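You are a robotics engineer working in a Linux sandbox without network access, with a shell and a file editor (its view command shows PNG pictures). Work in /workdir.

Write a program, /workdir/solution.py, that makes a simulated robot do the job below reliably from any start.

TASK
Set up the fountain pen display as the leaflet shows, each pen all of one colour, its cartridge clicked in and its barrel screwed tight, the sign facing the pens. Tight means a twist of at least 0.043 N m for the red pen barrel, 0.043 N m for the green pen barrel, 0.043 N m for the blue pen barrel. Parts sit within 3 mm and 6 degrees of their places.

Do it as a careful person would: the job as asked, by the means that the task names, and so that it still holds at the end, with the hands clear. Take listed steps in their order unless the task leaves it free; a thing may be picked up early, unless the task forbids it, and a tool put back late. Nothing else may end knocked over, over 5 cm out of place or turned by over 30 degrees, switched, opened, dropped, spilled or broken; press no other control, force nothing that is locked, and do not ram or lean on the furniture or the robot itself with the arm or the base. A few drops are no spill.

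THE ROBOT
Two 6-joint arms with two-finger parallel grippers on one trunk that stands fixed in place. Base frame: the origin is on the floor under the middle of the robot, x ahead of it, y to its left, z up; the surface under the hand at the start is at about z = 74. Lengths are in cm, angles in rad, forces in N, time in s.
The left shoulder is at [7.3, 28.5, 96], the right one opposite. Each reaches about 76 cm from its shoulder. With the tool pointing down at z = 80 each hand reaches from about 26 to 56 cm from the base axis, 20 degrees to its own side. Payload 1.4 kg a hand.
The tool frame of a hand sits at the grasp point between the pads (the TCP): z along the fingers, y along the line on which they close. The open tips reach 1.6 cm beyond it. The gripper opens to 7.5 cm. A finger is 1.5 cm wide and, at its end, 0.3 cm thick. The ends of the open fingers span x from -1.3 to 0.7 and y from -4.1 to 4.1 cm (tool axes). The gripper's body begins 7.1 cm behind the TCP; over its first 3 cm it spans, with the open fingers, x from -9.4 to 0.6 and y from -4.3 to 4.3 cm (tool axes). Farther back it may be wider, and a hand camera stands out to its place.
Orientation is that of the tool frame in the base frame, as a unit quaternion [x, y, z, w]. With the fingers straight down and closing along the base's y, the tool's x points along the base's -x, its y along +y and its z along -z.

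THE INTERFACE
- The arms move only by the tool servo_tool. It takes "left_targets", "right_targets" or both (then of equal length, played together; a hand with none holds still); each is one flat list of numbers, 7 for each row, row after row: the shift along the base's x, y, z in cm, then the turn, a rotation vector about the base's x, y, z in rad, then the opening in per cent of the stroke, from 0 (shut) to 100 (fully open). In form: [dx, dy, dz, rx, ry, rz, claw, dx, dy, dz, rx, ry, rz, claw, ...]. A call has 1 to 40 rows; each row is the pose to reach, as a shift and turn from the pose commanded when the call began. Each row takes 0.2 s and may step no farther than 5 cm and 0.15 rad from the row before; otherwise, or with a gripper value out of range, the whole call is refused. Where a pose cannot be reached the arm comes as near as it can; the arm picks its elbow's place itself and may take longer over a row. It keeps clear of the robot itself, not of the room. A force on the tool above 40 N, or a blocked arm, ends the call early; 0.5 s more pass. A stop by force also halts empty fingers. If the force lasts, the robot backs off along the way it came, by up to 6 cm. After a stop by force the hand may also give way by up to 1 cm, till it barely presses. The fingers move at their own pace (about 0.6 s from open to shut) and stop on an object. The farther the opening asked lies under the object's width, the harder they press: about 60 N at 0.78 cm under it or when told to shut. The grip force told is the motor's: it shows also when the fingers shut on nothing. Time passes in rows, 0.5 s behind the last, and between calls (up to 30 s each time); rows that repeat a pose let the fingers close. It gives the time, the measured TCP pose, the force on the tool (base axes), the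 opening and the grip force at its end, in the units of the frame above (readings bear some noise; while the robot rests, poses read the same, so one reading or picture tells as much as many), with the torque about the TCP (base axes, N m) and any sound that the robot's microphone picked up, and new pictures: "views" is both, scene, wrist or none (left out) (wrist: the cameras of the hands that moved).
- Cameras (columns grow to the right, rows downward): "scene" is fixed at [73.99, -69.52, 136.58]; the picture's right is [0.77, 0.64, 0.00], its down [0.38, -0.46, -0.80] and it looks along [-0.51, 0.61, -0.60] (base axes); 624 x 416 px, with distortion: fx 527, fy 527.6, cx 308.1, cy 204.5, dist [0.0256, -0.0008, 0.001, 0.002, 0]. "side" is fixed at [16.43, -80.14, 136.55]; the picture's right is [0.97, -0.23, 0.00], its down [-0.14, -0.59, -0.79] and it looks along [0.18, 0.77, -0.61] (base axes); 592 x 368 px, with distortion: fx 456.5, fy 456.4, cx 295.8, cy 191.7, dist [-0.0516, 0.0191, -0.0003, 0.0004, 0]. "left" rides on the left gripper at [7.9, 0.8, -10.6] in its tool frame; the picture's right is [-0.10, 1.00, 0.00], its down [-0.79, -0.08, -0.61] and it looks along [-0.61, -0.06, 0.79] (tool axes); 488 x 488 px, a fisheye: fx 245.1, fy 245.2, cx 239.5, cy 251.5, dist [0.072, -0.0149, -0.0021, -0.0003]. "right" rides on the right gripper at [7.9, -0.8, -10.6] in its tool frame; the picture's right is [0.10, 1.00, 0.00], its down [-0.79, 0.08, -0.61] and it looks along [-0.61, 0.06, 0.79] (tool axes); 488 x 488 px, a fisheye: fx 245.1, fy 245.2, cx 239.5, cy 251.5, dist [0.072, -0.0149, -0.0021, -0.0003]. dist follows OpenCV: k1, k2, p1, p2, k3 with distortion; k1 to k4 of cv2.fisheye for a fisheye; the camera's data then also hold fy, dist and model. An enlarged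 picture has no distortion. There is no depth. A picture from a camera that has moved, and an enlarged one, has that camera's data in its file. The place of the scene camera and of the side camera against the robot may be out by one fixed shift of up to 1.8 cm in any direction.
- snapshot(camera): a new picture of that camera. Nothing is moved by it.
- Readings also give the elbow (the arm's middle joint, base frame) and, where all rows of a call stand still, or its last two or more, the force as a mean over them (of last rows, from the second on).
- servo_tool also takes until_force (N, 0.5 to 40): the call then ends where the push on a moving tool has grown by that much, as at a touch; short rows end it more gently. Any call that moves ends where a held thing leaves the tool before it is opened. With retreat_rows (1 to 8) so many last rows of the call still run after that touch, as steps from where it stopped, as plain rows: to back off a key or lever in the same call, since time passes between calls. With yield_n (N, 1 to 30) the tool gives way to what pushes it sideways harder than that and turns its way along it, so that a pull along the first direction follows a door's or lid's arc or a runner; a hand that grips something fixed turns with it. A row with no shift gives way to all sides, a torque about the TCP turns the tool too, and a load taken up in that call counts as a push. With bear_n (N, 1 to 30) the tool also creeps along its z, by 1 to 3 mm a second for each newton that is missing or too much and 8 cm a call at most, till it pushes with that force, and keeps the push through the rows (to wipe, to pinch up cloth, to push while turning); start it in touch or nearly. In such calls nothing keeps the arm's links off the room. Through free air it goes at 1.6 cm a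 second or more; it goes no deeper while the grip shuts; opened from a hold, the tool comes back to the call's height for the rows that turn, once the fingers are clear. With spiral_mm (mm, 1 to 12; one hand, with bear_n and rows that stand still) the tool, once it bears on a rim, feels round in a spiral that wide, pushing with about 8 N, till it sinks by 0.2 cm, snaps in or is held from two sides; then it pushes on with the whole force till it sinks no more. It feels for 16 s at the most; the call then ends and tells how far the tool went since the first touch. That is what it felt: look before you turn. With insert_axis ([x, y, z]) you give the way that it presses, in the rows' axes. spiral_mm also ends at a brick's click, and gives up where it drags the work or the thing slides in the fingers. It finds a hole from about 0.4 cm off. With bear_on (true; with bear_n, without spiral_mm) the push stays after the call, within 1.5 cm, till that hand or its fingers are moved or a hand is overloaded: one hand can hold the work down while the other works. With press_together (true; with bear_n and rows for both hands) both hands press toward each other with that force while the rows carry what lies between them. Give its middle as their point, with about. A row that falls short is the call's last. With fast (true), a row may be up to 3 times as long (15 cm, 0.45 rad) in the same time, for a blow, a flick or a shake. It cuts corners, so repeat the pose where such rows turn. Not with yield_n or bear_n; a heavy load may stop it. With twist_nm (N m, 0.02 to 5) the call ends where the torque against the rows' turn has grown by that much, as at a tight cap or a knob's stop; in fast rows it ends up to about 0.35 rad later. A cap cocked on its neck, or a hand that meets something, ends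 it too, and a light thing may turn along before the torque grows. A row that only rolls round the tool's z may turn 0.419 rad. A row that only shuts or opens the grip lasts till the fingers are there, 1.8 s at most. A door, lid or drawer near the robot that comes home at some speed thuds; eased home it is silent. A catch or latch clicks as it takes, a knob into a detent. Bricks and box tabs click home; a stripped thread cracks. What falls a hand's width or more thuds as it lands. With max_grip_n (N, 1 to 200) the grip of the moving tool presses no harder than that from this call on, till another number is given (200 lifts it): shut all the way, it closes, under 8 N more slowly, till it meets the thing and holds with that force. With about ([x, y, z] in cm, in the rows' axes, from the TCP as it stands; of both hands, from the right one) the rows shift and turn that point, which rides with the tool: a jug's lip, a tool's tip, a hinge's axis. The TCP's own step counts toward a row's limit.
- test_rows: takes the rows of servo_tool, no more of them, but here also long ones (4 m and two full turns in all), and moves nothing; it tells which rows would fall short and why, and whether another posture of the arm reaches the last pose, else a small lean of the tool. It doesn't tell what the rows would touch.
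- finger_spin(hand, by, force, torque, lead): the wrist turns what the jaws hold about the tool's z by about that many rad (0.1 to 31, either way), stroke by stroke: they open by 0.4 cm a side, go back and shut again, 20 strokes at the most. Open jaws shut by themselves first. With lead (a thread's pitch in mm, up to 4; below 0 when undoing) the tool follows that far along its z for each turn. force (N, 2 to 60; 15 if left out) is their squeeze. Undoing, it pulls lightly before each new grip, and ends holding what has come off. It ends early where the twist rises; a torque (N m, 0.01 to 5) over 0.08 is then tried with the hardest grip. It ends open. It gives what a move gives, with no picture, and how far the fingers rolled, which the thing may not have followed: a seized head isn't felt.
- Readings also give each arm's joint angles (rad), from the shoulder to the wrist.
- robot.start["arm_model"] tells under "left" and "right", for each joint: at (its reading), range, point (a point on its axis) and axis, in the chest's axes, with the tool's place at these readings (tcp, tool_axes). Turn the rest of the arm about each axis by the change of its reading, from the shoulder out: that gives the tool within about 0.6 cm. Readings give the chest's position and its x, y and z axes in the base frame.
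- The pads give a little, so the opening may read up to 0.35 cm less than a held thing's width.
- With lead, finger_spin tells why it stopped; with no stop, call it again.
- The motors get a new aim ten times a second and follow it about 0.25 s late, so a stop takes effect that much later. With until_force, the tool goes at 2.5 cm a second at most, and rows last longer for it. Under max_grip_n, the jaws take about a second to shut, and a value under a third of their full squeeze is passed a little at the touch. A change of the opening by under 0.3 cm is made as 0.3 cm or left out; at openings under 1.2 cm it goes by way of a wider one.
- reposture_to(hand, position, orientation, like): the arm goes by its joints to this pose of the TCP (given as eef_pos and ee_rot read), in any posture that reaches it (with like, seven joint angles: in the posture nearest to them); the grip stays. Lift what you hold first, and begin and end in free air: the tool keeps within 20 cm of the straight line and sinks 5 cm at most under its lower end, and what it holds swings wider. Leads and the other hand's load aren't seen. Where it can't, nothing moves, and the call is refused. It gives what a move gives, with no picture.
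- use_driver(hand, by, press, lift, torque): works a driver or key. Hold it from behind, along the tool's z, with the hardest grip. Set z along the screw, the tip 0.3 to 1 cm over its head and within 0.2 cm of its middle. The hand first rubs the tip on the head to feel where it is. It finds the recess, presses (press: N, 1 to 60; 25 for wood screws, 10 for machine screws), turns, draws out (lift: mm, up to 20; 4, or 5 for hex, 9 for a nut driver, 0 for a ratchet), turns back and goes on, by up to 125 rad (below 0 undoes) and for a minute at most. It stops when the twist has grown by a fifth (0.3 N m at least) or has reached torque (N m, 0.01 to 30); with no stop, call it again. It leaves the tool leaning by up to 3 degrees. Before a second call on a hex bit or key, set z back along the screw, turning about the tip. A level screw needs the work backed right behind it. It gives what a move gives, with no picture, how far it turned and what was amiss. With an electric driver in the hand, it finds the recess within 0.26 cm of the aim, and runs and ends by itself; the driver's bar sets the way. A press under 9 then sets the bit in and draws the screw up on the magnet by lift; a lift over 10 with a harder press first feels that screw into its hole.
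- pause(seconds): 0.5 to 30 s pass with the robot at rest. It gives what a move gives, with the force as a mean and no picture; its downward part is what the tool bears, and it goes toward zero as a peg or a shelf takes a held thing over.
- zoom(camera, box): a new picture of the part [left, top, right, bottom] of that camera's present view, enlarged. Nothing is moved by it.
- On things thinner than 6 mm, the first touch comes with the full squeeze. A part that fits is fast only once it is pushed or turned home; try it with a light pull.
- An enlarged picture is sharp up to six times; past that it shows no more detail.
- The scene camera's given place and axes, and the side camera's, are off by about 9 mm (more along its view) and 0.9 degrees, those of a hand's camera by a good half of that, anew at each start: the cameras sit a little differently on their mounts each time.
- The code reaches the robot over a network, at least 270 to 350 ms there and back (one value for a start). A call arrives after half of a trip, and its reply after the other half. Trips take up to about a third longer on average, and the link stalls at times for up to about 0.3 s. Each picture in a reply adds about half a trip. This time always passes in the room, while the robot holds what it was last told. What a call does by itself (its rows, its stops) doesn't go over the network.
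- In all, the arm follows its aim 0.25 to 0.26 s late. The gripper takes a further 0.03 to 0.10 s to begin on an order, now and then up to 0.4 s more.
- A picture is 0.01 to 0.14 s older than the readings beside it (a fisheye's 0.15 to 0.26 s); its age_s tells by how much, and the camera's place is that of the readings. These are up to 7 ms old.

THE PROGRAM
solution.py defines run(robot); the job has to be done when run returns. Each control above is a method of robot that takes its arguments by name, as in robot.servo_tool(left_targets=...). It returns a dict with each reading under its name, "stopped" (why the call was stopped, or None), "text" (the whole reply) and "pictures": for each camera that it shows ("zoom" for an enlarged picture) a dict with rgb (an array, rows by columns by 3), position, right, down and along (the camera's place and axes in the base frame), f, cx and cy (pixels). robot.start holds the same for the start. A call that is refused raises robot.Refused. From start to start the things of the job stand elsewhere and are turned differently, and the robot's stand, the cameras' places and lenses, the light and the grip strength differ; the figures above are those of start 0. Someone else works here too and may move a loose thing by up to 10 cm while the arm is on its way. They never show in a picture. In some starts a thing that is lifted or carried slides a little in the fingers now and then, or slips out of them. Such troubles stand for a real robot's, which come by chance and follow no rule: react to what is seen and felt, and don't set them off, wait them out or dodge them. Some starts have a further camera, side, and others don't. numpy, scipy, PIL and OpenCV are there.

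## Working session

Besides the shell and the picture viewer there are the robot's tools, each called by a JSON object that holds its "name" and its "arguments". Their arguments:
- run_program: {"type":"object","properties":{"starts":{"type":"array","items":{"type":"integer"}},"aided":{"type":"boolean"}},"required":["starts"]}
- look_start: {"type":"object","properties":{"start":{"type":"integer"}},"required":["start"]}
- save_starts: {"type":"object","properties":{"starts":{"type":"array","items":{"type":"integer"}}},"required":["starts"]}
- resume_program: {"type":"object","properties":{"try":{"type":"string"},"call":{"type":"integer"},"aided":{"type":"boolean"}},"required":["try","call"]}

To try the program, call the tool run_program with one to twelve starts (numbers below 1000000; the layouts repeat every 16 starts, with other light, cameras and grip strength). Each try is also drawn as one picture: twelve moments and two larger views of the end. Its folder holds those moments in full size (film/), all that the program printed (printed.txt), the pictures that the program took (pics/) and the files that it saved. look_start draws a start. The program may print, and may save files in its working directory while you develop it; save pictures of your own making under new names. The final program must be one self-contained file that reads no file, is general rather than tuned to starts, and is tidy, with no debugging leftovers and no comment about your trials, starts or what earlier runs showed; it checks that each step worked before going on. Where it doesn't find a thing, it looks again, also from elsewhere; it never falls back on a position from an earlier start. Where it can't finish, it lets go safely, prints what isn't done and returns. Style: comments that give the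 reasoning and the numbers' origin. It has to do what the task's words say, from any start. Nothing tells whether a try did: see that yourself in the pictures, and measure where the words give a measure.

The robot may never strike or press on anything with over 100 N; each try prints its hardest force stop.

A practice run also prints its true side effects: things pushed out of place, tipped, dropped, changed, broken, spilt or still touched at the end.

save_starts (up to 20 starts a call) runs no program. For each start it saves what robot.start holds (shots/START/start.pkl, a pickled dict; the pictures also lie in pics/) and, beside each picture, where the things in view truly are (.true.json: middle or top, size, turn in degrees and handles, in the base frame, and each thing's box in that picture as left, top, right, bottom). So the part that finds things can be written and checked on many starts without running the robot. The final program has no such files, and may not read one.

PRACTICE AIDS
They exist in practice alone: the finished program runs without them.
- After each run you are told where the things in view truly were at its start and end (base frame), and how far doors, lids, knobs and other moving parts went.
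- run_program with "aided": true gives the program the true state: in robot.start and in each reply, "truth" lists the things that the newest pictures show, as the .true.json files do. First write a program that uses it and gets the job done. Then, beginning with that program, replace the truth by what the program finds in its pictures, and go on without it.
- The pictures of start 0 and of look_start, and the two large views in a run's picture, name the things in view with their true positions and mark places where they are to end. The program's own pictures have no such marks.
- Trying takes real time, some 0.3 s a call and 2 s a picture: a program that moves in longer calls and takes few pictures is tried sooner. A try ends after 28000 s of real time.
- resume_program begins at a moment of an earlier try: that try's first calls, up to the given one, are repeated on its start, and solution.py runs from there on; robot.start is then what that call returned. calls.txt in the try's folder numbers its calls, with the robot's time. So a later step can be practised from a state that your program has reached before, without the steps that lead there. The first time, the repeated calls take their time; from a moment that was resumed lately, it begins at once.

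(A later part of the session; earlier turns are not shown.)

View /workdir/dev/a.png

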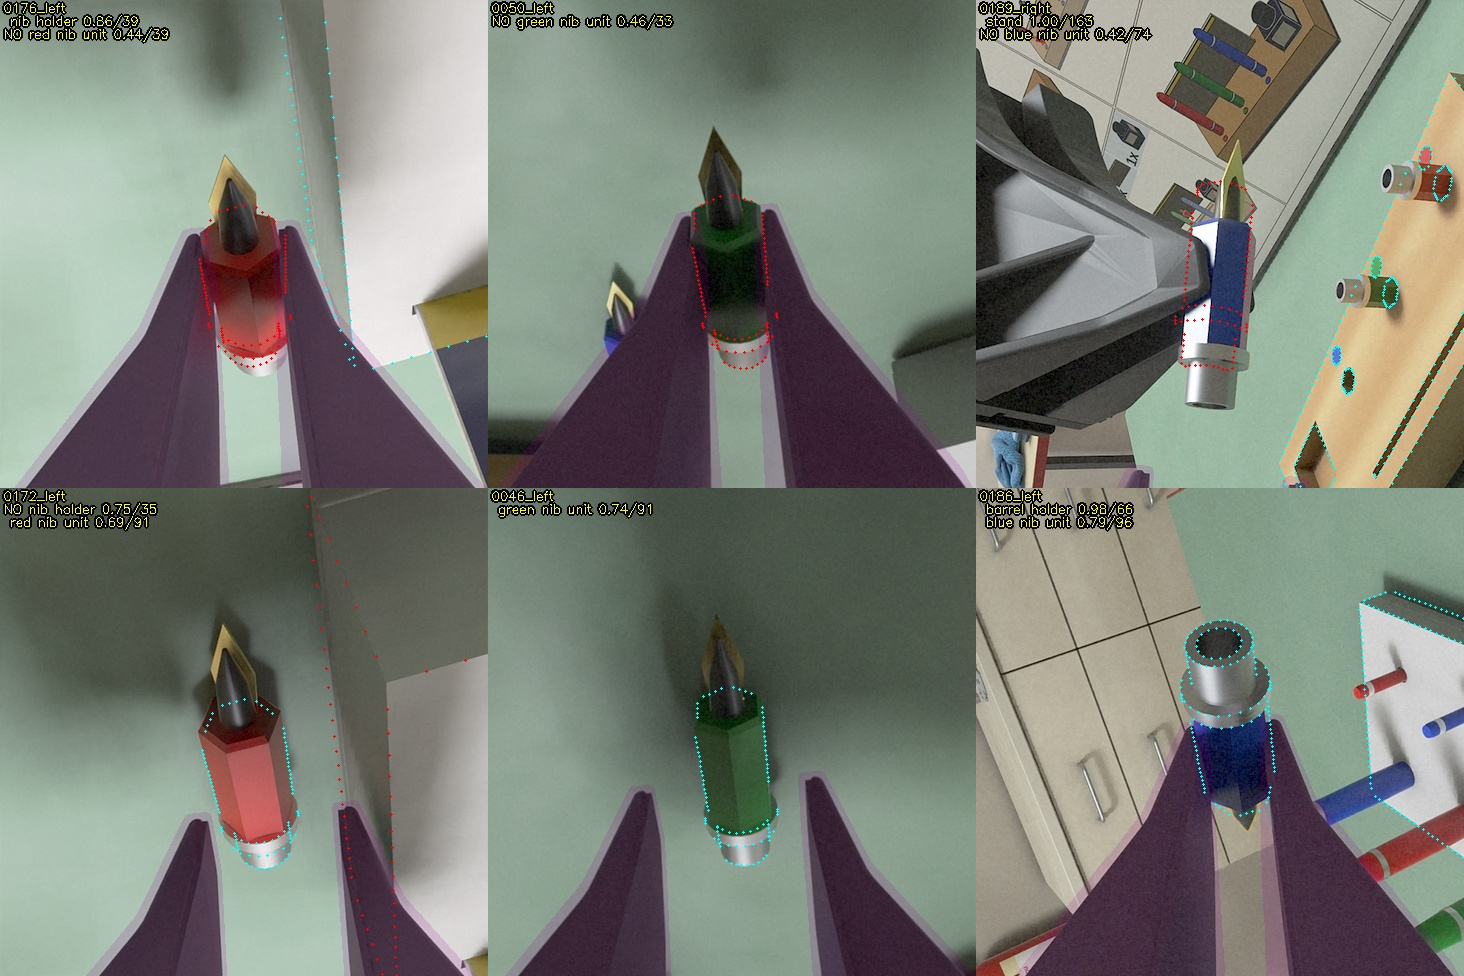

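```bash
cd /workdir && dev/L 023_start9 'CHECKPOINT 0' | grep -v "sees \(stand\|nib holder\|barrel holder\)\|MISSES \(nib h\|barrel h\)" | head -75 | cut -c1-120;  dev/L 023_start10 'CHECKPOINT 2' | grep -v "sees \(stand\|nib holder\|barrel holder\)\|MISSES \(nib h\|barrel h\)" | head -34 | cut -c1-120
```

```text
/workdir/runs/023_start9
 45 97 CHECKPOINT 0 45
 45 97 > parts
 45 97 > install blue nib unit
 45 97 > fetch blue nib unit
 45 97 > pick left blue nib unit grip(tilt -90 w 1.26 span 1.26 c 0.0) 2.76
 45 97 > reach_for left blue nib unit grip(tilt -90 w 1.26 span 1.26 c 0.0) 2.76
 46 107 left 20 rows at [36.2 19.5 81.5] miss mm [-0.7 0.4 0.8] q [1 -3 -1 5 0 4]
 47 107 left roll 2.4
 47 107 left sees blue nib unit 0.81/133 su 1.8 d [2.8 2.2 1.9] r [0.2 0.3 0.1]
 47 107 > close_in left [0 0 1.6] 0.25
 48 110 left 9 rows at [36.1 19.6 78] miss mm [-0.2 -0 0.7] q [-2 -3 0 5 -2 -9]
 49 110 left roll 0.7
 49 110 left sees blue nib unit 0.84/133 su 1.0 d [-0 -0.2 0.6] r [0 -0 0.1]
 50 113 left 7 rows at [36.1 19.7 75.6] miss mm [-0.6 1 3.9] q [4 -17 6 7 2 1]
 50 113 > shut_on left blue nib unit 1.26 45
 51 115 left grip (0, 45) -> gap 1.19 force 46.2
 52 118 left 10 rows at [35.7 19.8 80.1] miss mm [-2.8 1.4 -2.1] q [4 1 10 -4 3 0]
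 52 118 > check_hold left
 53 118 left roll 1.1
 53 118 left sees blue nib unit 0.86/99 su 1.1 d [-0 -0.9 -0.2] r [0.1 0.2 -0.1]
 53 118 > hand_over left blue nib unit
 54 122 left 10 rows at [44.1 10.1 88] miss mm [0.6 1.4 0.2] q [2 -6 6 -6 -6 -3]
 54 122 > check_hold left
 55 122 left roll 0.6
 55 122 left sees blue nib unit 0.89/99 su 0.3 d [0 -0 0.1] r [0 0 -0.1]
 56 122 !! test_rows None right hand would fall short: row 1, 2, 3 (row 1: joint 4 at its end (1 is at the shoulder); sh
 57 126 left 6 rows at [37.1 9.9 88] miss mm [1.1 -1 -0.3] q [1 8 -7 1 5 6]
 57 126 > check_hold left
 58 126 left roll 0.3
 58 126 left sees blue nib unit 0.88/99 su 0.4 d [-0 -0 0.2] r [0 -0 -0]
 60 134 right 30 rows at [35.6 0.5 88.5] miss mm [1.3 -1.2 -1.6] q [-3 -1 -1 14 4 -5]
 61 134 right sees blue nib unit 0.97/114 su 0.8 d [-2 -2 2.4] r [0.4 0.7 1.4]
 61 134 > close_in right [-0.32 -1.56 0.2] 0.15
 62 137 right 10 rows at [36.3 4.7 87.9] miss mm [-1 -1 1] q [-2 -3 4 -4 -7 -3]
 63 137 right roll -1.9
 63 137 right sees blue nib unit 0.83/108 su 2.1 d [0.5 -0.5 -0.1] r [-0 0 -0.1]
 63 137 > close_in right [-0.36 -1.73 0.23] 0.12
 64 140 right 7 rows at [36.5 5.8 87.7] miss mm [-0 0.2 -0.3] q [1 -1 -2 8 0 -4]
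 65 140 right sees blue nib unit 0.85/108 su 1.2 d [0.2 0 -0.2] r [0 0 -0.1]
 65 140 > shut_on right blue nib unit 1.11 45
 66 144 right grip (0, 45) -> gap 0.97 force 46.2
 66 144 > let_go left 1.00
 67 145 left grip (2.15,) -> gap 2.16 force 0.0
 68 148 left 11 rows at [37.6 11 92.5] miss mm [-1.8 -0.2 -2.5] q [0 2 9 -4 6 -1]
 68 148 > check_hold right
 69 148 right sees blue nib unit 0.97/84 su 0.6 d [0.5 -0.4 0.3] r [0.2 0.3 -0.9]
 69 148 > set_in right blue nib unit
 70 154 left 20 rows at [23.1 50 99] miss mm [0.6 -0.1 0.3] q [-1 2 -3 2 1 -2]
 71 160 right 28 rows at [46.8 -11.7 87] miss mm [1.4 0.9 -1.6] q [0 -1 8 -15 1 9]
 71 160 > check_hold right
 72 160 right roll -8.3
 72 160 right sees blue nib unit 0.74/86 su 1.3 d [-0.4 -0.2 0.1] r [-0.1 -0.4 0.2]
 72 160 > sight right blue nib unit True
 73 160 right sees blue nib unit 0.87/84 su 1.5 d [0.1 0.2 -0.4] r [0.2 0.1 5.7]
 74 160 scene roll 1.6
 74 160 scene sees blue nib unit 0.99/55 su 1.0 d [0.4 0.6 1] r [-0.7 0 -0.1]
 75 160 side sees blue nib unit 0.94/79 su 1.1 d [0.1 0 0.5] r [0.2 -0 0.2]
 75 160 > peck_in right blue nib unit 
 75 160 > close_in right [0 0 1.5] 0.12
 76 165 right 6 rows at [46.7 -11.7 85.4] miss mm [0.6 0.8 1.4] q [2 2 -10 8 2 1]
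 76 165 > sight right blue nib unit True
 77 165 right sees blue nib unit 0.94/80 su 1.2 d [0 0 0] r [0 -0 0.3]
 78 165 scene roll -0.6
 78 165 scene sees blue nib unit 1.00/52 su 0.6 d [-0.1 -0 0] r [-0.1 0 -0]
 79 165 side sees blue nib unit 0.90/79 su 0.7 d [-0 0 0.2] r [0 -0 0.1]
 79 165 > close_in right [0 0 1.3] 0.08
 80 170 right 6 rows at [46.6 -11.8 83.2] miss mm [-0.2 -0.2 -0.9] q [0 2 1 -1 1 0]
 80 170 > sight right blue nib unit False
 81 170 right roll -7.6
 81 170 right sees blue nib unit 0.70/86 su 1.1 d [-0.1 0 -0] r [0.1 -0.1 0.3]
 82 173 right 7 rows at [46.8 -11.8 82.8] miss mm [1.3 -0.4 2.2] q [-4 -3 -4 2 -5 -6]
 83 174 right 4 rows at [46.8 -11.8 82.8] miss mm [-0.1 -0.2 -0.4] q [0 0 2 -1 0 0]
 83 174 > sight right blue nib unit False
 84 174 right roll -7.7
/workdir/runs/023_start10
 172 306 CHECKPOINT 2 172
 172 306 > install blue nib unit
 172 306 > fetch blue nib unit
 172 306 > pick left blue nib unit grip(tilt -78 w 1.26 span 1.26 c 0.6) 2.76
 172 306 > reach_for left blue nib unit grip(tilt -78 w 1.26 span 1.26 c 0.6) 2.76
 173 316 right 33 rows at [23.2 -50.1 99.3] miss mm [1.8 -1.1 2.6] q [4 -5 -6 -3 4 5]
 174 322 left 16 rows at [40.6 21.5 82] miss mm [-2.1 2.2 3.9] q [4 -18 7 11 0 2]
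 175 322 left roll 2.8
 175 322 left sees blue nib unit 0.77/133 su 2.0 d [-0 2.7 2.2] r [0.5 -0.9 -0.3]
 175 322 > close_in left [0 0 1.6] 0.25
 176 326 left 8 rows at [40.9 21 78] miss mm [0.1 0 -0.8] q [-2 1 4 -8 -4 4]
 177 326 left roll -2.0
 177 326 left sees blue nib unit 0.75/133 su 1.7 d [-0.6 0.2 -0.5] r [0.1 -0.4 -0.2]
 178 328 left 7 rows at [40.7 21.1 76.1] miss mm [-1.8 1 5.8] q [2 -22 1 23 1 -9]
 178 328 > shut_on left blue nib unit 1.26 45
 179 331 left grip (0, 45) -> gap 1.26 force 41.6
 180 333 left 10 rows at [40.5 21.2 80] miss mm [-1.9 1 -5.2] q [1 13 5 -9 -1 -2]
 180 333 > check_hold left
 181 333 left roll 27.4
 181 333 left sees blue nib unit 0.98/96 su 0.9 d [-0.2 -0.1 2.7] r [-0.4 -3.5 -0]
 181 333 > hand_over left blue nib unit
 182 340 left 23 rows at [36.8 10 82] miss mm [-1.8 0 -0.3] q [-4 -2 0 8 -5 0]
 182 340 > check_hold left
 183 340 left roll 2.6
 183 340 left sees blue nib unit 0.98/96 su 0.4 d [0 0.1 0] r [0 0.2 -0]
 184 340 !! test_rows None right hand would fall short: row 1, 2, 3 (row 1: joint 6 at its end (1 is at the shoulder); s
 185 344 left 11 rows at [37.2 0 94.3] miss mm [1.9 0.4 3.4] q [3 -12 2 -9 -2 -4]
 185 344 > check_hold left
 186 344 left sees blue nib unit 0.79/96 su 1.3 d [0.1 -0.4 0.3] r [0.1 0.2 -0]
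 188 354 right 27 rows at [28.7 -1.4 95.8] miss mm [2.2 -2 0.7] q [-9 -8 7 -5 -9 -10]
 189 354 right MISSES blue nib unit 0.42/74
 189 354 Traceback (most recent call last):
 try: main(Spy(robot))
```

```bash
cd /workdir && python - <<'E'
import glob,cv2,numpy as np
fs=['runs/023_start10/ov/%04d_left.jpg'%k for k in (177,181,183)]+['runs/023_start9/ov/%04d_right.jpg'%k for k in (65,72,84)]
ims=[cv2.resize(cv2.imread(f),(488,488)) for f in fs]
cv2.imwrite('/workdir/dev/a.png',np.vstack([np.hstack(ims[:3]),np.hstack(ims[3:])]))
E
grep -h "grip (0, 45)" runs/02[23]*/log.txt | cut -c12- | sed 's/  */ /g' | tr '\n' ';'
```

```text
 left grip (0, 45) -> gap 1.16 force 38.1; left grip (0, 45) -> gap 1.19 force 40.5; right grip (0, 45) -> gap 0.97 force 41.2; left grip (0, 45) -> gap 1.16 force 41.9; right grip (0, 45) -> gap 0.98 force 41.1; left grip (0, 45) -> gap 1.26 force 41.6; left grip (0, 45) -> gap 1.18 force 43.2; right grip (0, 45) -> gap 0.98 force 42.0; left grip (0, 45) -> gap 1.17 force 41.0; right grip (0, 45) -> gap 1.00 force 42.9; left grip (0, 45) -> gap 1.27 force 39.4; left grip (0, 45) -> gap 1.17 force 41.4; left grip (0, 45) -> gap 1.19 force 46.2; right grip (0, 45) -> gap 0.97 force 46.2;
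```

View /workdir/dev/a.png

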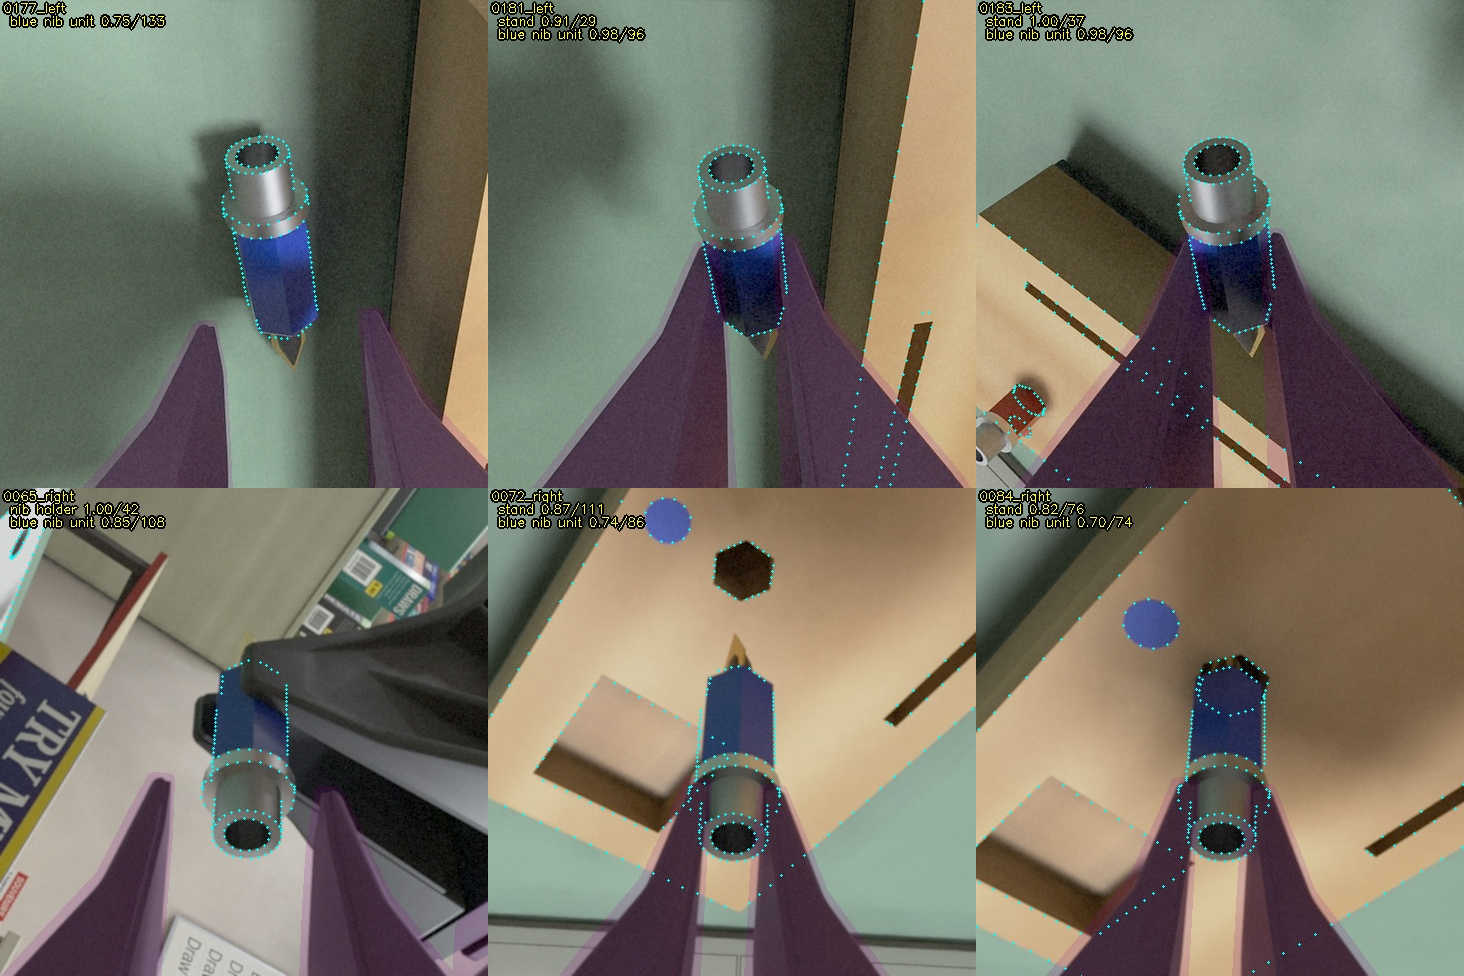

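```bash
cd /workdir && wc -l src/*.py dev/*.py && cat src/10_geom.py src/20_kin.py src/30_vision.py
```

```text
   147 src/10_geom.py
    88 src/20_kin.py
   290 src/30_vision.py
    85 src/35_belief.py
   153 src/38_hand.py
   348 src/40_things.py
   227 src/50_arm.py
   258 src/60_world.py
   260 src/70_plan.py
   163 src/75_look.py
   273 src/80_skills.py
    40 src/85_job.py
     9 dev/an1.py
    18 dev/an10.py
    33 dev/an11.py
    23 dev/an12.py
    15 dev/an13.py
    24 dev/an14.py
     8 dev/an15.py
    28 dev/an16.py
     8 dev/an17.py
    25 dev/an2.py
    13 dev/an3.py
    22 dev/an4.py
    32 dev/an5.py
    29 dev/an6.py
    15 dev/an7.py
    12 dev/an8.py
    35 dev/an9.py
    44 dev/base.py
    13 dev/cmp.py
    21 dev/cp.py
    21 dev/draw.py
    22 dev/e1.py
    33 dev/e2.py
    25 dev/e3.py
    24 dev/e4.py
    22 dev/e5.py
    42 dev/e6.py
    14 dev/ed.py
    12 dev/feas.py
   108 dev/hooks.py
    40 dev/kin.py
    28 dev/kin0.py
     2 dev/lay.py
    14 dev/lib.py
     5 dev/m1.py
    12 dev/m2.py
    21 dev/m3.py
    13 dev/mont.py
    43 dev/ov.py
    31 dev/rect.py
    16 dev/st0.py
     6 dev/truth.py
    26 dev/xarm.py
     8 dev/zat.py
  3347 total
import itertools
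import math

import cv2
import numpy as np
from scipy.sparse.csgraph import dijkstra
from scipy.spatial.transform import Rotation

# ----------------------------------------------------------------------------------------------
# Geometry. Lengths in cm; a pose is a 4 x 4 matrix that maps a thing's own frame into another.
# ----------------------------------------------------------------------------------------------

EX, EY, EZ = np.eye(3)
DEG = math.pi / 180


def unit(v):
    v = np.asarray(v, float)
    return v / np.maximum(np.linalg.norm(v, axis=-1, keepdims=True), 1e-12)


def norm(v):
    return float(np.linalg.norm(v))


def wrap(angle, period=2 * math.pi):
    return (angle + period / 2) % period - period / 2


def rot(v):
    return cv2.Rodrigues(np.asarray(v, float))[0]


def rotvec(R):
    half = 0.5 * np.array([R[2, 1] - R[1, 2], R[0, 2] - R[2, 0], R[1, 0] - R[0, 1]])
    sine, cosine = norm(half), (R[0, 0] + R[1, 1] + R[2, 2] - 1) / 2
    if cosine < -0.9:
        return Rotation.from_matrix(R[:3, :3]).as_rotvec()
    return half * (math.atan2(sine, cosine) / sine if sine > 1e-9 else 1.0)


def pose(R=None, p=(0, 0, 0)):
    T = np.eye(4)
    if R is not None:
        T[:3, :3] = R
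    T[:3, 3] = p
    return T


def shift(x=0.0, y=0.0, z=0.0):
    return pose(None, (x, y, z))


def spin(axis, angle):
    """A turn about the x, y or z axis (0, 1, 2) as a pose; a stack of them for many angles."""
    T = np.zeros(np.shape(angle) + (4, 4))
    i, j = (axis + 1) % 3, (axis + 2) % 3
    T[..., axis, axis] = T[..., 3, 3] = 1
    T[..., i, i] = T[..., j, j] = np.cos(angle)
    T[..., j, i] = np.sin(angle)
    T[..., i, j] = -T[..., j, i]
    return T


def upright(x, y, z, yaw):
    return shift(x, y, z) @ spin(2, yaw)


inv = np.linalg.inv


def apply(T, points):
    moved = np.asarray(points, float) @ np.swapaxes(T[..., :3, :3], -1, -2)
    return moved + (T[:3, 3] if T.ndim == 2 else T[..., None, :3, 3])


def yaw_of(T):
    return math.atan2(T[1, 0], T[0, 0])


def lean_of(T):
    """Angle between a pose's z and the vertical."""
    return math.acos(np.clip(T[2, 2], -1, 1))


def swing(a, b):
    """The shortest rotation that takes direction a to direction b."""
    axis = np.cross(a, b)
    return rot(unit(axis) * math.atan2(norm(axis), np.dot(a, b)))


def nudge(T, step):
    """T shifted by step[:3] and turned by step[3:], both along its own axes."""
    return T @ pose(rot(step[3:]), step[:3])


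def gap_between(A, B):
    """The step that nudges pose A onto pose B."""
    D = inv(A) @ B
    return np.r_[D[:3, 3], rotvec(D)]


def blend(A, B, part):
    return nudge(A, gap_between(A, B) * part)


def box_corners(low, high):
    return np.array(list(itertools.product(*zip(low, high))), float)



def variances(*sigmas):
    return np.diag(np.square(sigmas))


def turned_spread(R, spread):
    """The covariance of a step, carried over into other axes."""
    both = np.kron(np.eye(2), R[:3, :3])
    return both @ spread @ both.T


class Boxes:
    """Many boxes at once, each given as (pose, low corner, high corner)."""

    def __init__(self, boxes):
        self.into = inv(np.array([T @ shift(*np.add(low, high) / 2) for T, low, high in boxes]))
        self.half = np.array([np.subtract(high, low) / 2 for _, low, high in boxes])

    def distance(self, points):
        """From each point to the nearest box; negative inside one."""
        flat = points.reshape(-1, 3).astype(np.float32)
        best = np.full(len(flat), np.inf, np.float32)
        for into, half in zip(self.into.astype(np.float32), self.half.astype(np.float32)):
            x, y, z = np.abs(into[:3, :3] @ flat.T + into[:3, 3:]) - half[:, None]
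            outside = np.sqrt(np.maximum(x, 0) ** 2 + np.maximum(y, 0) ** 2 + np.maximum(z, 0) ** 2)
            best = np.minimum(best, np.where(outside > 0, outside, np.maximum(np.maximum(x, y), z)))
        return best.reshape(points.shape[:-1])

    def hide(self, points, eye, margin):
        """Which points cannot be seen from the eye for a box in the way."""
        a = apply(self.into, points)
        way = apply(self.into, eye[None]) - a
        way[np.abs(way) < 1e-9] = 1e-9
        size = (self.half + margin)[:, None]
        near, far = (-size - a) / way, (size - a) / way
        enter, leave = np.minimum(near, far).max(axis=2), np.maximum(near, far).min(axis=2)
        return ((enter < leave) & (leave > 0) & (enter < 1)).any(axis=0)


# ----------------------------------------------------------------------------------------------
# Kinematics. Joint angles are (yaw, shoulder, elbow, pitch, side, roll), the same way round for
# both arms. Every function takes one set of angles or poses, or a stack of them.
# ----------------------------------------------------------------------------------------------


class Chain:
    """One arm's links, measured off the robot's own arm model."""

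    JOINTS = [0, 1, 3, 4, 5, 6]  # the model's third joint is a dummy
    AXES = [2, 1, 1, 1, 0, 2]

    def __init__(self, start, side):
        model = start["arm_model"][side]
        at, ends, point, axis = (np.array(model[k], float)[self.JOINTS] for k in ("at", "range", "point", "axis"))
        self.sign = np.array([axis[0, 2], 1, 1, 1, axis[0, 2], axis[0, 2]])
        self.zero = np.array([0, 0, 0, 0, math.pi / 2, 0])
        self.low, self.high = np.sort((ends.T - self.zero) * self.sign, axis=0)
        q = (at - self.zero) * self.sign
        ahead = np.array([math.cos(q[0]), math.sin(q[0]), 0])
        wrist = point[4] + axis[4] * np.dot(point[5] - point[4], axis[4])
        fore = point[3] - point[2]
        self.base = pose(Rotation.from_matrix(np.array(start["chest axes"]).T).as_matrix(),
                         start["chest position"]) @ shift(*point[0, :2], point[1, 2])
        self.bend = math.atan2(fore @ ahead, fore[2]) - q[1] - q[2]
        self.out, self.upper, self.fore = (point[1] - point[0]) @ ahead, norm(point[2] - point[1]), norm(fore)
        self.neck = norm(wrist - point[3])
        self.tool = np.array(model["tool_axes"]) @ (np.array(model["tcp"]) - wrist)
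        self.links = [np.eye(4), shift(x=self.out), shift(z=self.upper),
                      shift(self.fore * math.sin(self.bend), 0, self.fore * math.cos(self.bend)),
                      shift(z=self.neck), np.eye(4)]

    def frames(self, q):
        """The pose of each joint, and last that of the tool."""
        q, T, out = np.asarray(q, float), self.base, []
        for k, (link, axis) in enumerate(zip(self.links, self.AXES)):
            T = T @ link @ spin(axis, q[..., k])
            out.append(T)
        return out + [T @ shift(*self.tool)]

    def fk(self, q):
        return self.frames(q)[-1]

    def ik(self, T):
        """The angles (elbow up) for tool poses. Out of reach, the elbow is given as straight."""
        T = inv(self.base) @ T
        wrist = T[..., :3, 3] - T[..., :3, :3] @ self.tool
        yaw = np.arctan2(wrist[..., 1], wrist[..., 0])
        M = spin(2, -yaw) @ T
        side = -np.arcsin(np.clip(M[..., 1, 2], -1, 1))
        pitch = np.arctan2(M[..., 0, 2], M[..., 2, 2]) % (2 * math.pi)
        roll = np.arctan2(M[..., 1, 0], M[..., 1, 1])
        r = np.hypot(wrist[..., 0], wrist[..., 1]) - self.out - self.neck * np.sin(pitch)
        z = wrist[..., 2] - self.neck * np.cos(pitch)
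        cosine = (r * r + z * z - self.upper ** 2 - self.fore ** 2) / (2 * self.upper * self.fore)
        fold = np.arccos(np.clip(cosine, -1, 1))
        shoulder = np.arctan2(r, z) - np.arctan2(self.fore * np.sin(fold), self.upper + self.fore * np.cos(fold))
        elbow = fold - self.bend
        return np.stack([yaw, shoulder, elbow, pitch - shoulder - elbow, side, roll], -1)

    def room(self, q):
        """The least distance from a limit, in rad. A straight elbow is one too: near it the arm
        has no control along its length."""
        return np.minimum(np.minimum(q - self.low, self.high - q).min(axis=-1), 0.5 * (q[..., 2] + self.bend) - 0.12)

    def carry(self, q, step):
        """The change of the angles that moves the hand as a small step of the arm's foot would."""
        yaw, shoulder, elbow, wrist, side, _ = np.moveaxis(q, -1, 0)
        (up_r, up_z), (fore_r, fore_z), (neck_r, neck_z), (across, ahead) = (
            (np.sin(a), np.cos(a)) for a in (shoulder, shoulder + elbow + self.bend, shoulder + elbow + wrist, yaw))
        r = self.out + self.upper * up_r + self.fore * fore_r + self.neck * neck_r
        z = self.upper * up_z + self.fore * fore_z + self.neck * neck_z
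        (out, aside), (tip, nod) = ((x * ahead + y * across, y * ahead - x * across) for x, y in (step[:2], step[3:5]))
        slew = (aside - tip * z) / np.maximum(r, 5)
        roll = (tip * neck_r - slew * neck_z) / np.maximum(np.cos(side), 0.2)
        pitch = nod + roll * np.sin(side)
        dr, dz = out + nod * z - self.neck * neck_z * pitch, step[2] - nod * r + self.neck * neck_r * pitch
        lever = np.maximum(np.sin(elbow + self.bend), 0.05)
        upper, fore = (dr * fore_r + dz * fore_z) / (self.upper * lever), -(dr * up_r + dz * up_z) / (self.fore * lever)
        return np.stack([slew + step[5], upper, fore - upper, pitch - fore, tip * neck_z + slew * neck_r, roll], -1)

    def jacobian(self, q, point):
        """Motion of a point that rides on the tool (cm), and the tool's turn, for each joint."""
        frames = self.frames(q)
        axes = np.array([T[:3, axis] for T, axis in zip(frames, self.AXES)])
        return np.vstack([np.cross(axes, point - np.array([T[:3, 3] for T in frames[:6]])).T, axes.T])


# ----------------------------------------------------------------------------------------------
# Pictures, and fitting a known outline to one.
# ----------------------------------------------------------------------------------------------

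# Typical tints as (log R/G, log B/G), with the picture balanced so that the table has its own.
TINTS = {"table": (-0.27, -0.21), "white": (0.0, 0.0), "wood": (0.2, -0.42),
         "red": (0.8, 0.0), "green": (-0.68, -0.56), "blue": (-0.35, 0.55)}
SHADES = list(TINTS) + ["dark", "unseen"]


class View:
    """One picture with its lens. `told` is the camera's pose as the robot reports it."""

    def __init__(self, picture):
        self.rgb = np.asarray(picture["rgb"], np.float32)
        self.size = np.array(self.rgb.shape[1::-1])
        axes = np.array([picture["right"], picture["down"], picture["along"]], float).T
        self.told = pose(Rotation.from_matrix(axes).as_matrix(), picture["position"])
        self.f = np.array([picture["f"], picture.get("fy", picture["f"])], float)
        self.centre = np.array([picture["cx"], picture["cy"]], float)
        self.dist = None if picture.get("dist") is None else np.asarray(picture["dist"], float)
        self.fisheye = picture.get("model") == "fisheye"
        self.hidden = np.zeros(self.rgb.shape[:2], np.uint8)
        self._blurred = {}

    def pixels(self, points):
        """Points in the camera's frame -> pixels."""
        P = np.asarray(points, float)
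        if self.fisheye:
            r = np.maximum(np.hypot(P[..., 0], P[..., 1]), 1e-9)
            t = np.minimum(np.arctan2(r, P[..., 2]), 1.5)
            k1, k2, k3, k4 = self.dist[:4]
            t2 = t * t
            bent = t * (1 + t2 * (k1 + t2 * (k2 + t2 * (k3 + t2 * k4))))
            return P[..., :2] * (bent / r)[..., None] * self.f + self.centre
        u = P[..., :2] / np.maximum(P[..., 2:], 0.05)
        if self.dist is not None:
            k1, k2, p1, p2 = self.dist[:4]
            x, y = u[..., 0], u[..., 1]
            r2 = np.minimum(x * x + y * y, 2.0)
            s = 1 + k1 * r2 + k2 * r2 * r2
            u = np.stack([x * s + 2 * p1 * x * y + p2 * (r2 + 2 * x * x),
                          y * s + p1 * (r2 + 2 * y * y) + 2 * p2 * x * y], -1)
        return u * self.f + self.centre

    def blurred(self, sigma):
        if sigma not in self._blurred:
            self._blurred[sigma] = cv2.GaussianBlur(self.rgb, (0, 0), sigma)
        return self._blurred[sigma]

    def sample(self, uv, sigma=0.7):
        uv = np.asarray(uv, np.float32)
        grid = uv.reshape(len(uv), -1, 2)
        found = cv2.remap(self.blurred(sigma), grid[..., 0], grid[..., 1], cv2.INTER_LINEAR,
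                          borderMode=cv2.BORDER_REPLICATE)
        return found.reshape(uv.shape[:-1] + (3,))

    def shows(self, uv):
        """Which pixels lie in the picture and are not behind the robot."""
        inside = np.all((uv > 2) & (uv < self.size - 3), axis=-1)
        if self.fisheye:
            inside &= np.linalg.norm(uv - self.centre, axis=-1) < 0.6 * self.size[0]
        at = np.clip(uv, 0, self.size - 1).astype(int)
        return inside & (self.hidden[at[..., 1], at[..., 0]] == 0)

    def hide(self, solids, margin):
        """Mark what convex solids (corner lists in the camera's frame) cover, plus a margin."""
        for corners in solids:
            corners = corners[corners[:, 2] > 0.5]
            if len(corners) < 3:
                continue
            hull = cv2.convexHull(np.clip(self.pixels(corners), -9999, 9999).astype(np.int32))
            cv2.fillConvexPoly(self.hidden, hull, 1)
            rim = margin * self.f[0] / np.linalg.norm(corners, axis=1).mean()
            cv2.polylines(self.hidden, [hull], True, 1, int(min(2 * rim + 2, 200)))

    def shades(self, uv, table):
        """The index in SHADES of what each pixel shows, given the table's colour in this camera."""
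        rgb = self.sample(uv)
        level = np.log(rgb + 8) - np.log(table + 8)
        tint = level[..., ::2] - level[..., 1:2] + TINTS["table"]
        found = np.argmin([np.square(tint - typical).sum(axis=-1) for typical in TINTS.values()], axis=0)
        found[rgb.max(axis=-1) < 0.27 * table.max()] = SHADES.index("dark")
        found[~self.shows(uv)] = SHADES.index("unseen")
        return found


# How the colour changes when an edge is crossed outward; ANY accepts every change.
ANY = np.zeros(3)
LIGHTER = unit([1, 1, 1])
LEAVING = {"red": unit([-2, 1, 1]), "green": unit([1, -2, 1]), "blue": unit([1, 1, -2])}


def edge_rows(points, along, outward, change, weight=1.0):
    """An outline is an array with one row per sample: place, tangent, outward, change, weight."""
    rows = np.zeros((len(points), 13))
    rows[:, :3], rows[:, 3:6], rows[:, 6:9] = points, along, outward
    rows[:, 9:12], rows[:, 12] = change, weight
    return rows


def line_edge(a, b, outward, change, step, weight=1.0):
    a, b = np.asarray(a, float), np.asarray(b, float)
    n = max(2, round(norm(b - a) / step))
    part = (np.arange(n) + 1) / (n + 1)
    return edge_rows(a + np.outer(part, b - a), unit(b - a), outward, change, weight)


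def polygon_edge(corners, change, step, weight=1.0):
    corners = np.asarray(corners, float)
    return np.vstack([line_edge(a, b, unit((a + b) / 2 - corners.mean(axis=0)), change, step, weight)
                      for a, b in zip(corners, np.roll(corners, -1, axis=0))])


def circle_edge(centre, radius, change, n, weight=1.0, middle=0.0, span=2 * math.pi, outward=None):
    a = middle + span * ((np.arange(n) + 0.5) / n - 0.5)
    out = np.c_[np.cos(a), np.sin(a), np.zeros(n)]
    return edge_rows(np.asarray(centre, float) + radius * out, np.c_[-out[:, 1], out[:, 0], out[:, 2]],
                     out if outward is None else outward, change, weight)


def near_arc(eye, z, radius, outward, change, weight=1.0, span=2.1):
    """The part of a ring round the z axis that faces the eye."""
    return circle_edge((0, 0, z), radius, change, round(4.3 * span), weight, math.atan2(eye[1], eye[0]), span, outward)


def flanks(eye, low, high, change, step, weight=1.0):
    """The two sides of a cylinder or cone between rings (z, radius), as seen from the eye."""
    (z0, r0), (z1, r1) = low, high
    touch = (r0 + (r1 - r0) / (z1 - z0) * (eye[2] - z0)) / max(math.hypot(eye[0], eye[1]), 1e-6)
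    if abs(touch) > 0.9:
        return np.zeros((0, 13))
    angles = math.atan2(eye[1], eye[0]) + math.acos(touch) * np.array([-1, 1])
    return np.vstack([line_edge(r0 * out + z0 * EZ, r1 * out + z1 * EZ, out, change, step, weight)
                      for out in np.c_[np.cos(angles), np.sin(angles), np.zeros(2)]])


def box_edges(eye, low, high, step, foot=1.0):
    """The edges of a box that show from the eye. Its lower ones, lost in shadow, weigh `foot`."""
    parts = []
    for axis in range(3):
        i, j = (axis + 1) % 3, (axis + 2) % 3
        for si, sj in itertools.product((-1, 1), repeat=2):
            a = np.array(low, float)
            a[i], a[j] = (high if si > 0 else low)[i], (high if sj > 0 else low)[j]
            if si * (eye[i] - a[i]) > 0 or sj * (eye[j] - a[j]) > 0:
                b = a.copy()
                b[axis] = high[axis]
                parts.append(line_edge(a, b, unit(si * np.eye(3)[i] + sj * np.eye(3)[j]), ANY, step,
                                       foot if b[2] == low[2] else 1.0))
    return np.vstack(parts)


def skyline(eye, low, high, rounding, change, step):
    """The outer edges of a box that is padded all round by `rounding`, as seen from the eye."""
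    parts = []
    for axis in range(3):
        i, j = (axis + 1) % 3, (axis + 2) % 3
        for si, sj in itertools.product((-1, 1), repeat=2):
            a = np.array(low, float)
            a[i], a[j] = (high if si > 0 else low)[i], (high if sj > 0 else low)[j]
            if (si * (eye[i] - a[i]) > rounding) != (sj * (eye[j] - a[j]) > rounding):
                b, out = a.copy(), unit(np.cross(np.eye(3)[axis], eye - a))
                b[axis] = high[axis]
                out *= np.sign(si * out[i] + sj * out[j])
                parts.append(line_edge(a + rounding * out, b + rounding * out, out, change, step,
                                       0.4 if b[2] == low[2] else 1.0))
    return np.vstack(parts)


def rectangle(x, y, z, half_x, half_y):
    return np.array([[x - half_x, y - half_y, z], [x + half_x, y - half_y, z],
                     [x + half_x, y + half_y, z], [x - half_x, y + half_y, z]])


def hexagon(x, y, z, across_flats):
    """Its flats face along x."""
    a = math.pi / 6 + np.arange(6) * math.pi / 3
    return np.c_[np.cos(a), np.sin(a), np.zeros(6)] * across_flats / math.sqrt(3) + (x, y, z)


def find_edges(view, uv, normal, change, reach):
    """Along each normal, the two likeliest edges: their offsets (pixels) and strengths."""
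    step = 1.0 if reach <= 14 else 2.0 if reach <= 40 else 3.0
    s = np.arange(-math.ceil(reach / step) - 2, math.ceil(reach / step) + 3) * step
    line = uv[:, None] + s[None, :, None] * normal[:, None]
    side = np.c_[-normal[:, 1], normal[:, 0]][:, None] * 1.3 * step
    profile = sum(view.sample(line + k * side, 0.7 * step) for k in (-1, 0, 1)) / 3
    signed = np.any(change != 0, axis=1)[:, None]

    def slope(values):
        g = values[:, 2:] - values[:, :-2]
        return np.where(signed, np.einsum("nsc,nc->ns", g, change), np.linalg.norm(g, axis=2))

    # Ratios of brightness rank the edges, as they stay the same in shadow. Plain differences
    # place them, as the lens blurs those evenly.
    ratio, plain = slope(np.log(profile + 14)), np.linalg.norm(profile[:, 2:] - profile[:, :-2], axis=2)
    rank = ratio[:, 1:-1]
    peak = (rank >= ratio[:, :-2]) & (rank > ratio[:, 2:]) & (rank > 0.04)
    score = np.where(peak, np.minimum(rank, 0.3) + 0.1 * rank, 0) * np.exp(-0.5 * (s[2:-2] / reach) ** 2)
    offsets, strengths, row = [], [], np.arange(len(uv))
    for _ in range(2):
        k = score.argmax(axis=1)
        strengths.append(np.where(score[row, k] > 0, rank[row, k], 0))
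        score[row, k] = 0
        near = np.clip(k[:, None] + np.arange(3), 1, plain.shape[1] - 2)
        j = near[row, np.take_along_axis(plain, near, 1).argmax(axis=1)]
        a, b, c = (plain[row, j + d] for d in (-1, 0, 1))
        offsets.append(s[j + 1] + step * np.clip(0.5 * (c - a) / np.maximum(2 * b - a - c, 1e-6), -1, 1))
    return np.array(offsets).T, np.array(strengths).T


class Fit:
    """What a picture tells of a pose: `rows @ (step from T) = rest`, each row good to about 1."""

    def __init__(self, T, rows=np.zeros((0, 6)), rest=None, agree=0.0, count=0, seen=0):
        self.T, self.rows, self.rest = T, rows, np.zeros(len(rows)) if rest is None else rest
        self.agree, self.count, self.seen = agree, count, seen

    @property
    def score(self):
        return self.count * self.agree ** 3


def pixel_slopes(view, T, points, normal):
    """How far each sample moves along its normal for a step of the pose."""
    P = apply(T, points)
    here = view.pixels(P)
    pull = np.stack([((view.pixels(P + 1e-3 * axis) - here) * normal).sum(axis=1) for axis in T[:3, :3].T], 1) / 1e-3
    return here, np.c_[pull, np.cross(points, pull)]


def fit_outline(view, outline, prior, spread, guess=None, reach_cm=None, hidden=None):
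    """Move a thing's pose in the camera's frame till its outline lies on the picture's edges.

    outline(eye) gives the edges seen from a point of the thing's frame. The pose is expected at
    `prior` with covariance `spread`. hidden(points, eye) tells which samples other things cover.
    """
    T = prior if guess is None else guess
    # A seventh unknown lets the whole outline swell, as blur and exposure make it do.
    stiffness = np.diag(np.r_[np.zeros(6), 1 / 0.4 ** 2])
    stiffness[:6, :6] = inv(spread + 1e-10 * np.eye(6))
    reach, swell = None, 0.0
    while True:
        eye = inv(T)[:3, 3]
        edges = outline(eye)
        P = apply(T, edges[:, :3])
        uv = view.pixels(P)
        seen = view.shows(uv) & (P[:, 2] > 1)
        if hidden and seen.any():
            seen[seen] = ~hidden(edges[seen, :3], eye)
        if seen.sum() < 8:
            return Fit(T)
        edges, uv, per_cm = edges[seen], uv[seen], view.f[0] / np.median(np.linalg.norm(P[seen], axis=1))
        tangent, outward = (view.pixels(apply(T, edges[:, :3] + 0.01 * edges[:, k:k + 3])) - uv for k in (3, 6))
        normal = unit(np.c_[-tangent[:, 1], tangent[:, 0]])
        normal *= np.where((normal * outward).sum(axis=1) < 0, -1, 1)[:, None]
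        finest = max(2.5, 0.05 * per_cm)
        if reach is None:
            J = pixel_slopes(view, T, edges[:, :3], normal)[1]
            likely = 2.5 * math.sqrt(np.percentile(((J @ spread) * J).sum(axis=1), 80))
            reach = max(min(likely, (reach_cm or 1.2) * per_cm, 70), 1.6 * finest)
        offsets, strengths = find_edges(view, uv, normal, edges[:, 9:12], reach)
        strengths *= view.shows(uv[:, None] + offsets[..., None] * normal[:, None])
        row = np.arange(len(uv))
        for part in (0.5, 0.28, 0.18):
            scale = part * reach
            now, J = pixel_slopes(view, T, edges[:, :3], normal)
            J = np.c_[J, np.ones(len(J))]
            miss = offsets - ((now - uv) * normal).sum(axis=1)[:, None] - swell
            trust = np.minimum(strengths / 0.15, 1) / (1 + (miss / (1.5 * scale)) ** 2) ** 2
            best = trust.argmax(axis=1)
            miss, trust = miss[row, best], trust[row, best]
            # Neighbouring samples share their errors, so each counts for a quarter.
            w = 0.25 * trust * edges[:, 12] / scale ** 2
            info, pull = J.T @ (J * w[:, None]), J.T @ (w * miss)
            step = np.linalg.solve(info + stiffness, pull + stiffness @ np.r_[gap_between(T, prior), -swell])
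            T, swell = nudge(T, step[:6]), swell + step[6]
        if reach <= finest:
            break
        reach = max(finest, 0.55 * reach)
    good = (np.abs(miss) < 0.5 * finest) & (strengths[row, best] > 0)
    pull = pull - info @ step - stiffness[6] * swell
    share = info[:6, 6] / (info[6, 6] + stiffness[6, 6])
    sizes, axes = np.linalg.eigh(info[:6, :6] - np.outer(share, info[6, :6]))
    sizes, axes = np.sqrt(sizes[sizes > 1e-3]), axes[:, sizes > 1e-3]
    return Fit(T, axes.T * sizes[:, None], axes.T @ (pull[:6] - share * pull[6]) / sizes,
               float(np.average(good, weights=edges[:, 12])), int(good.sum()), len(good))
```

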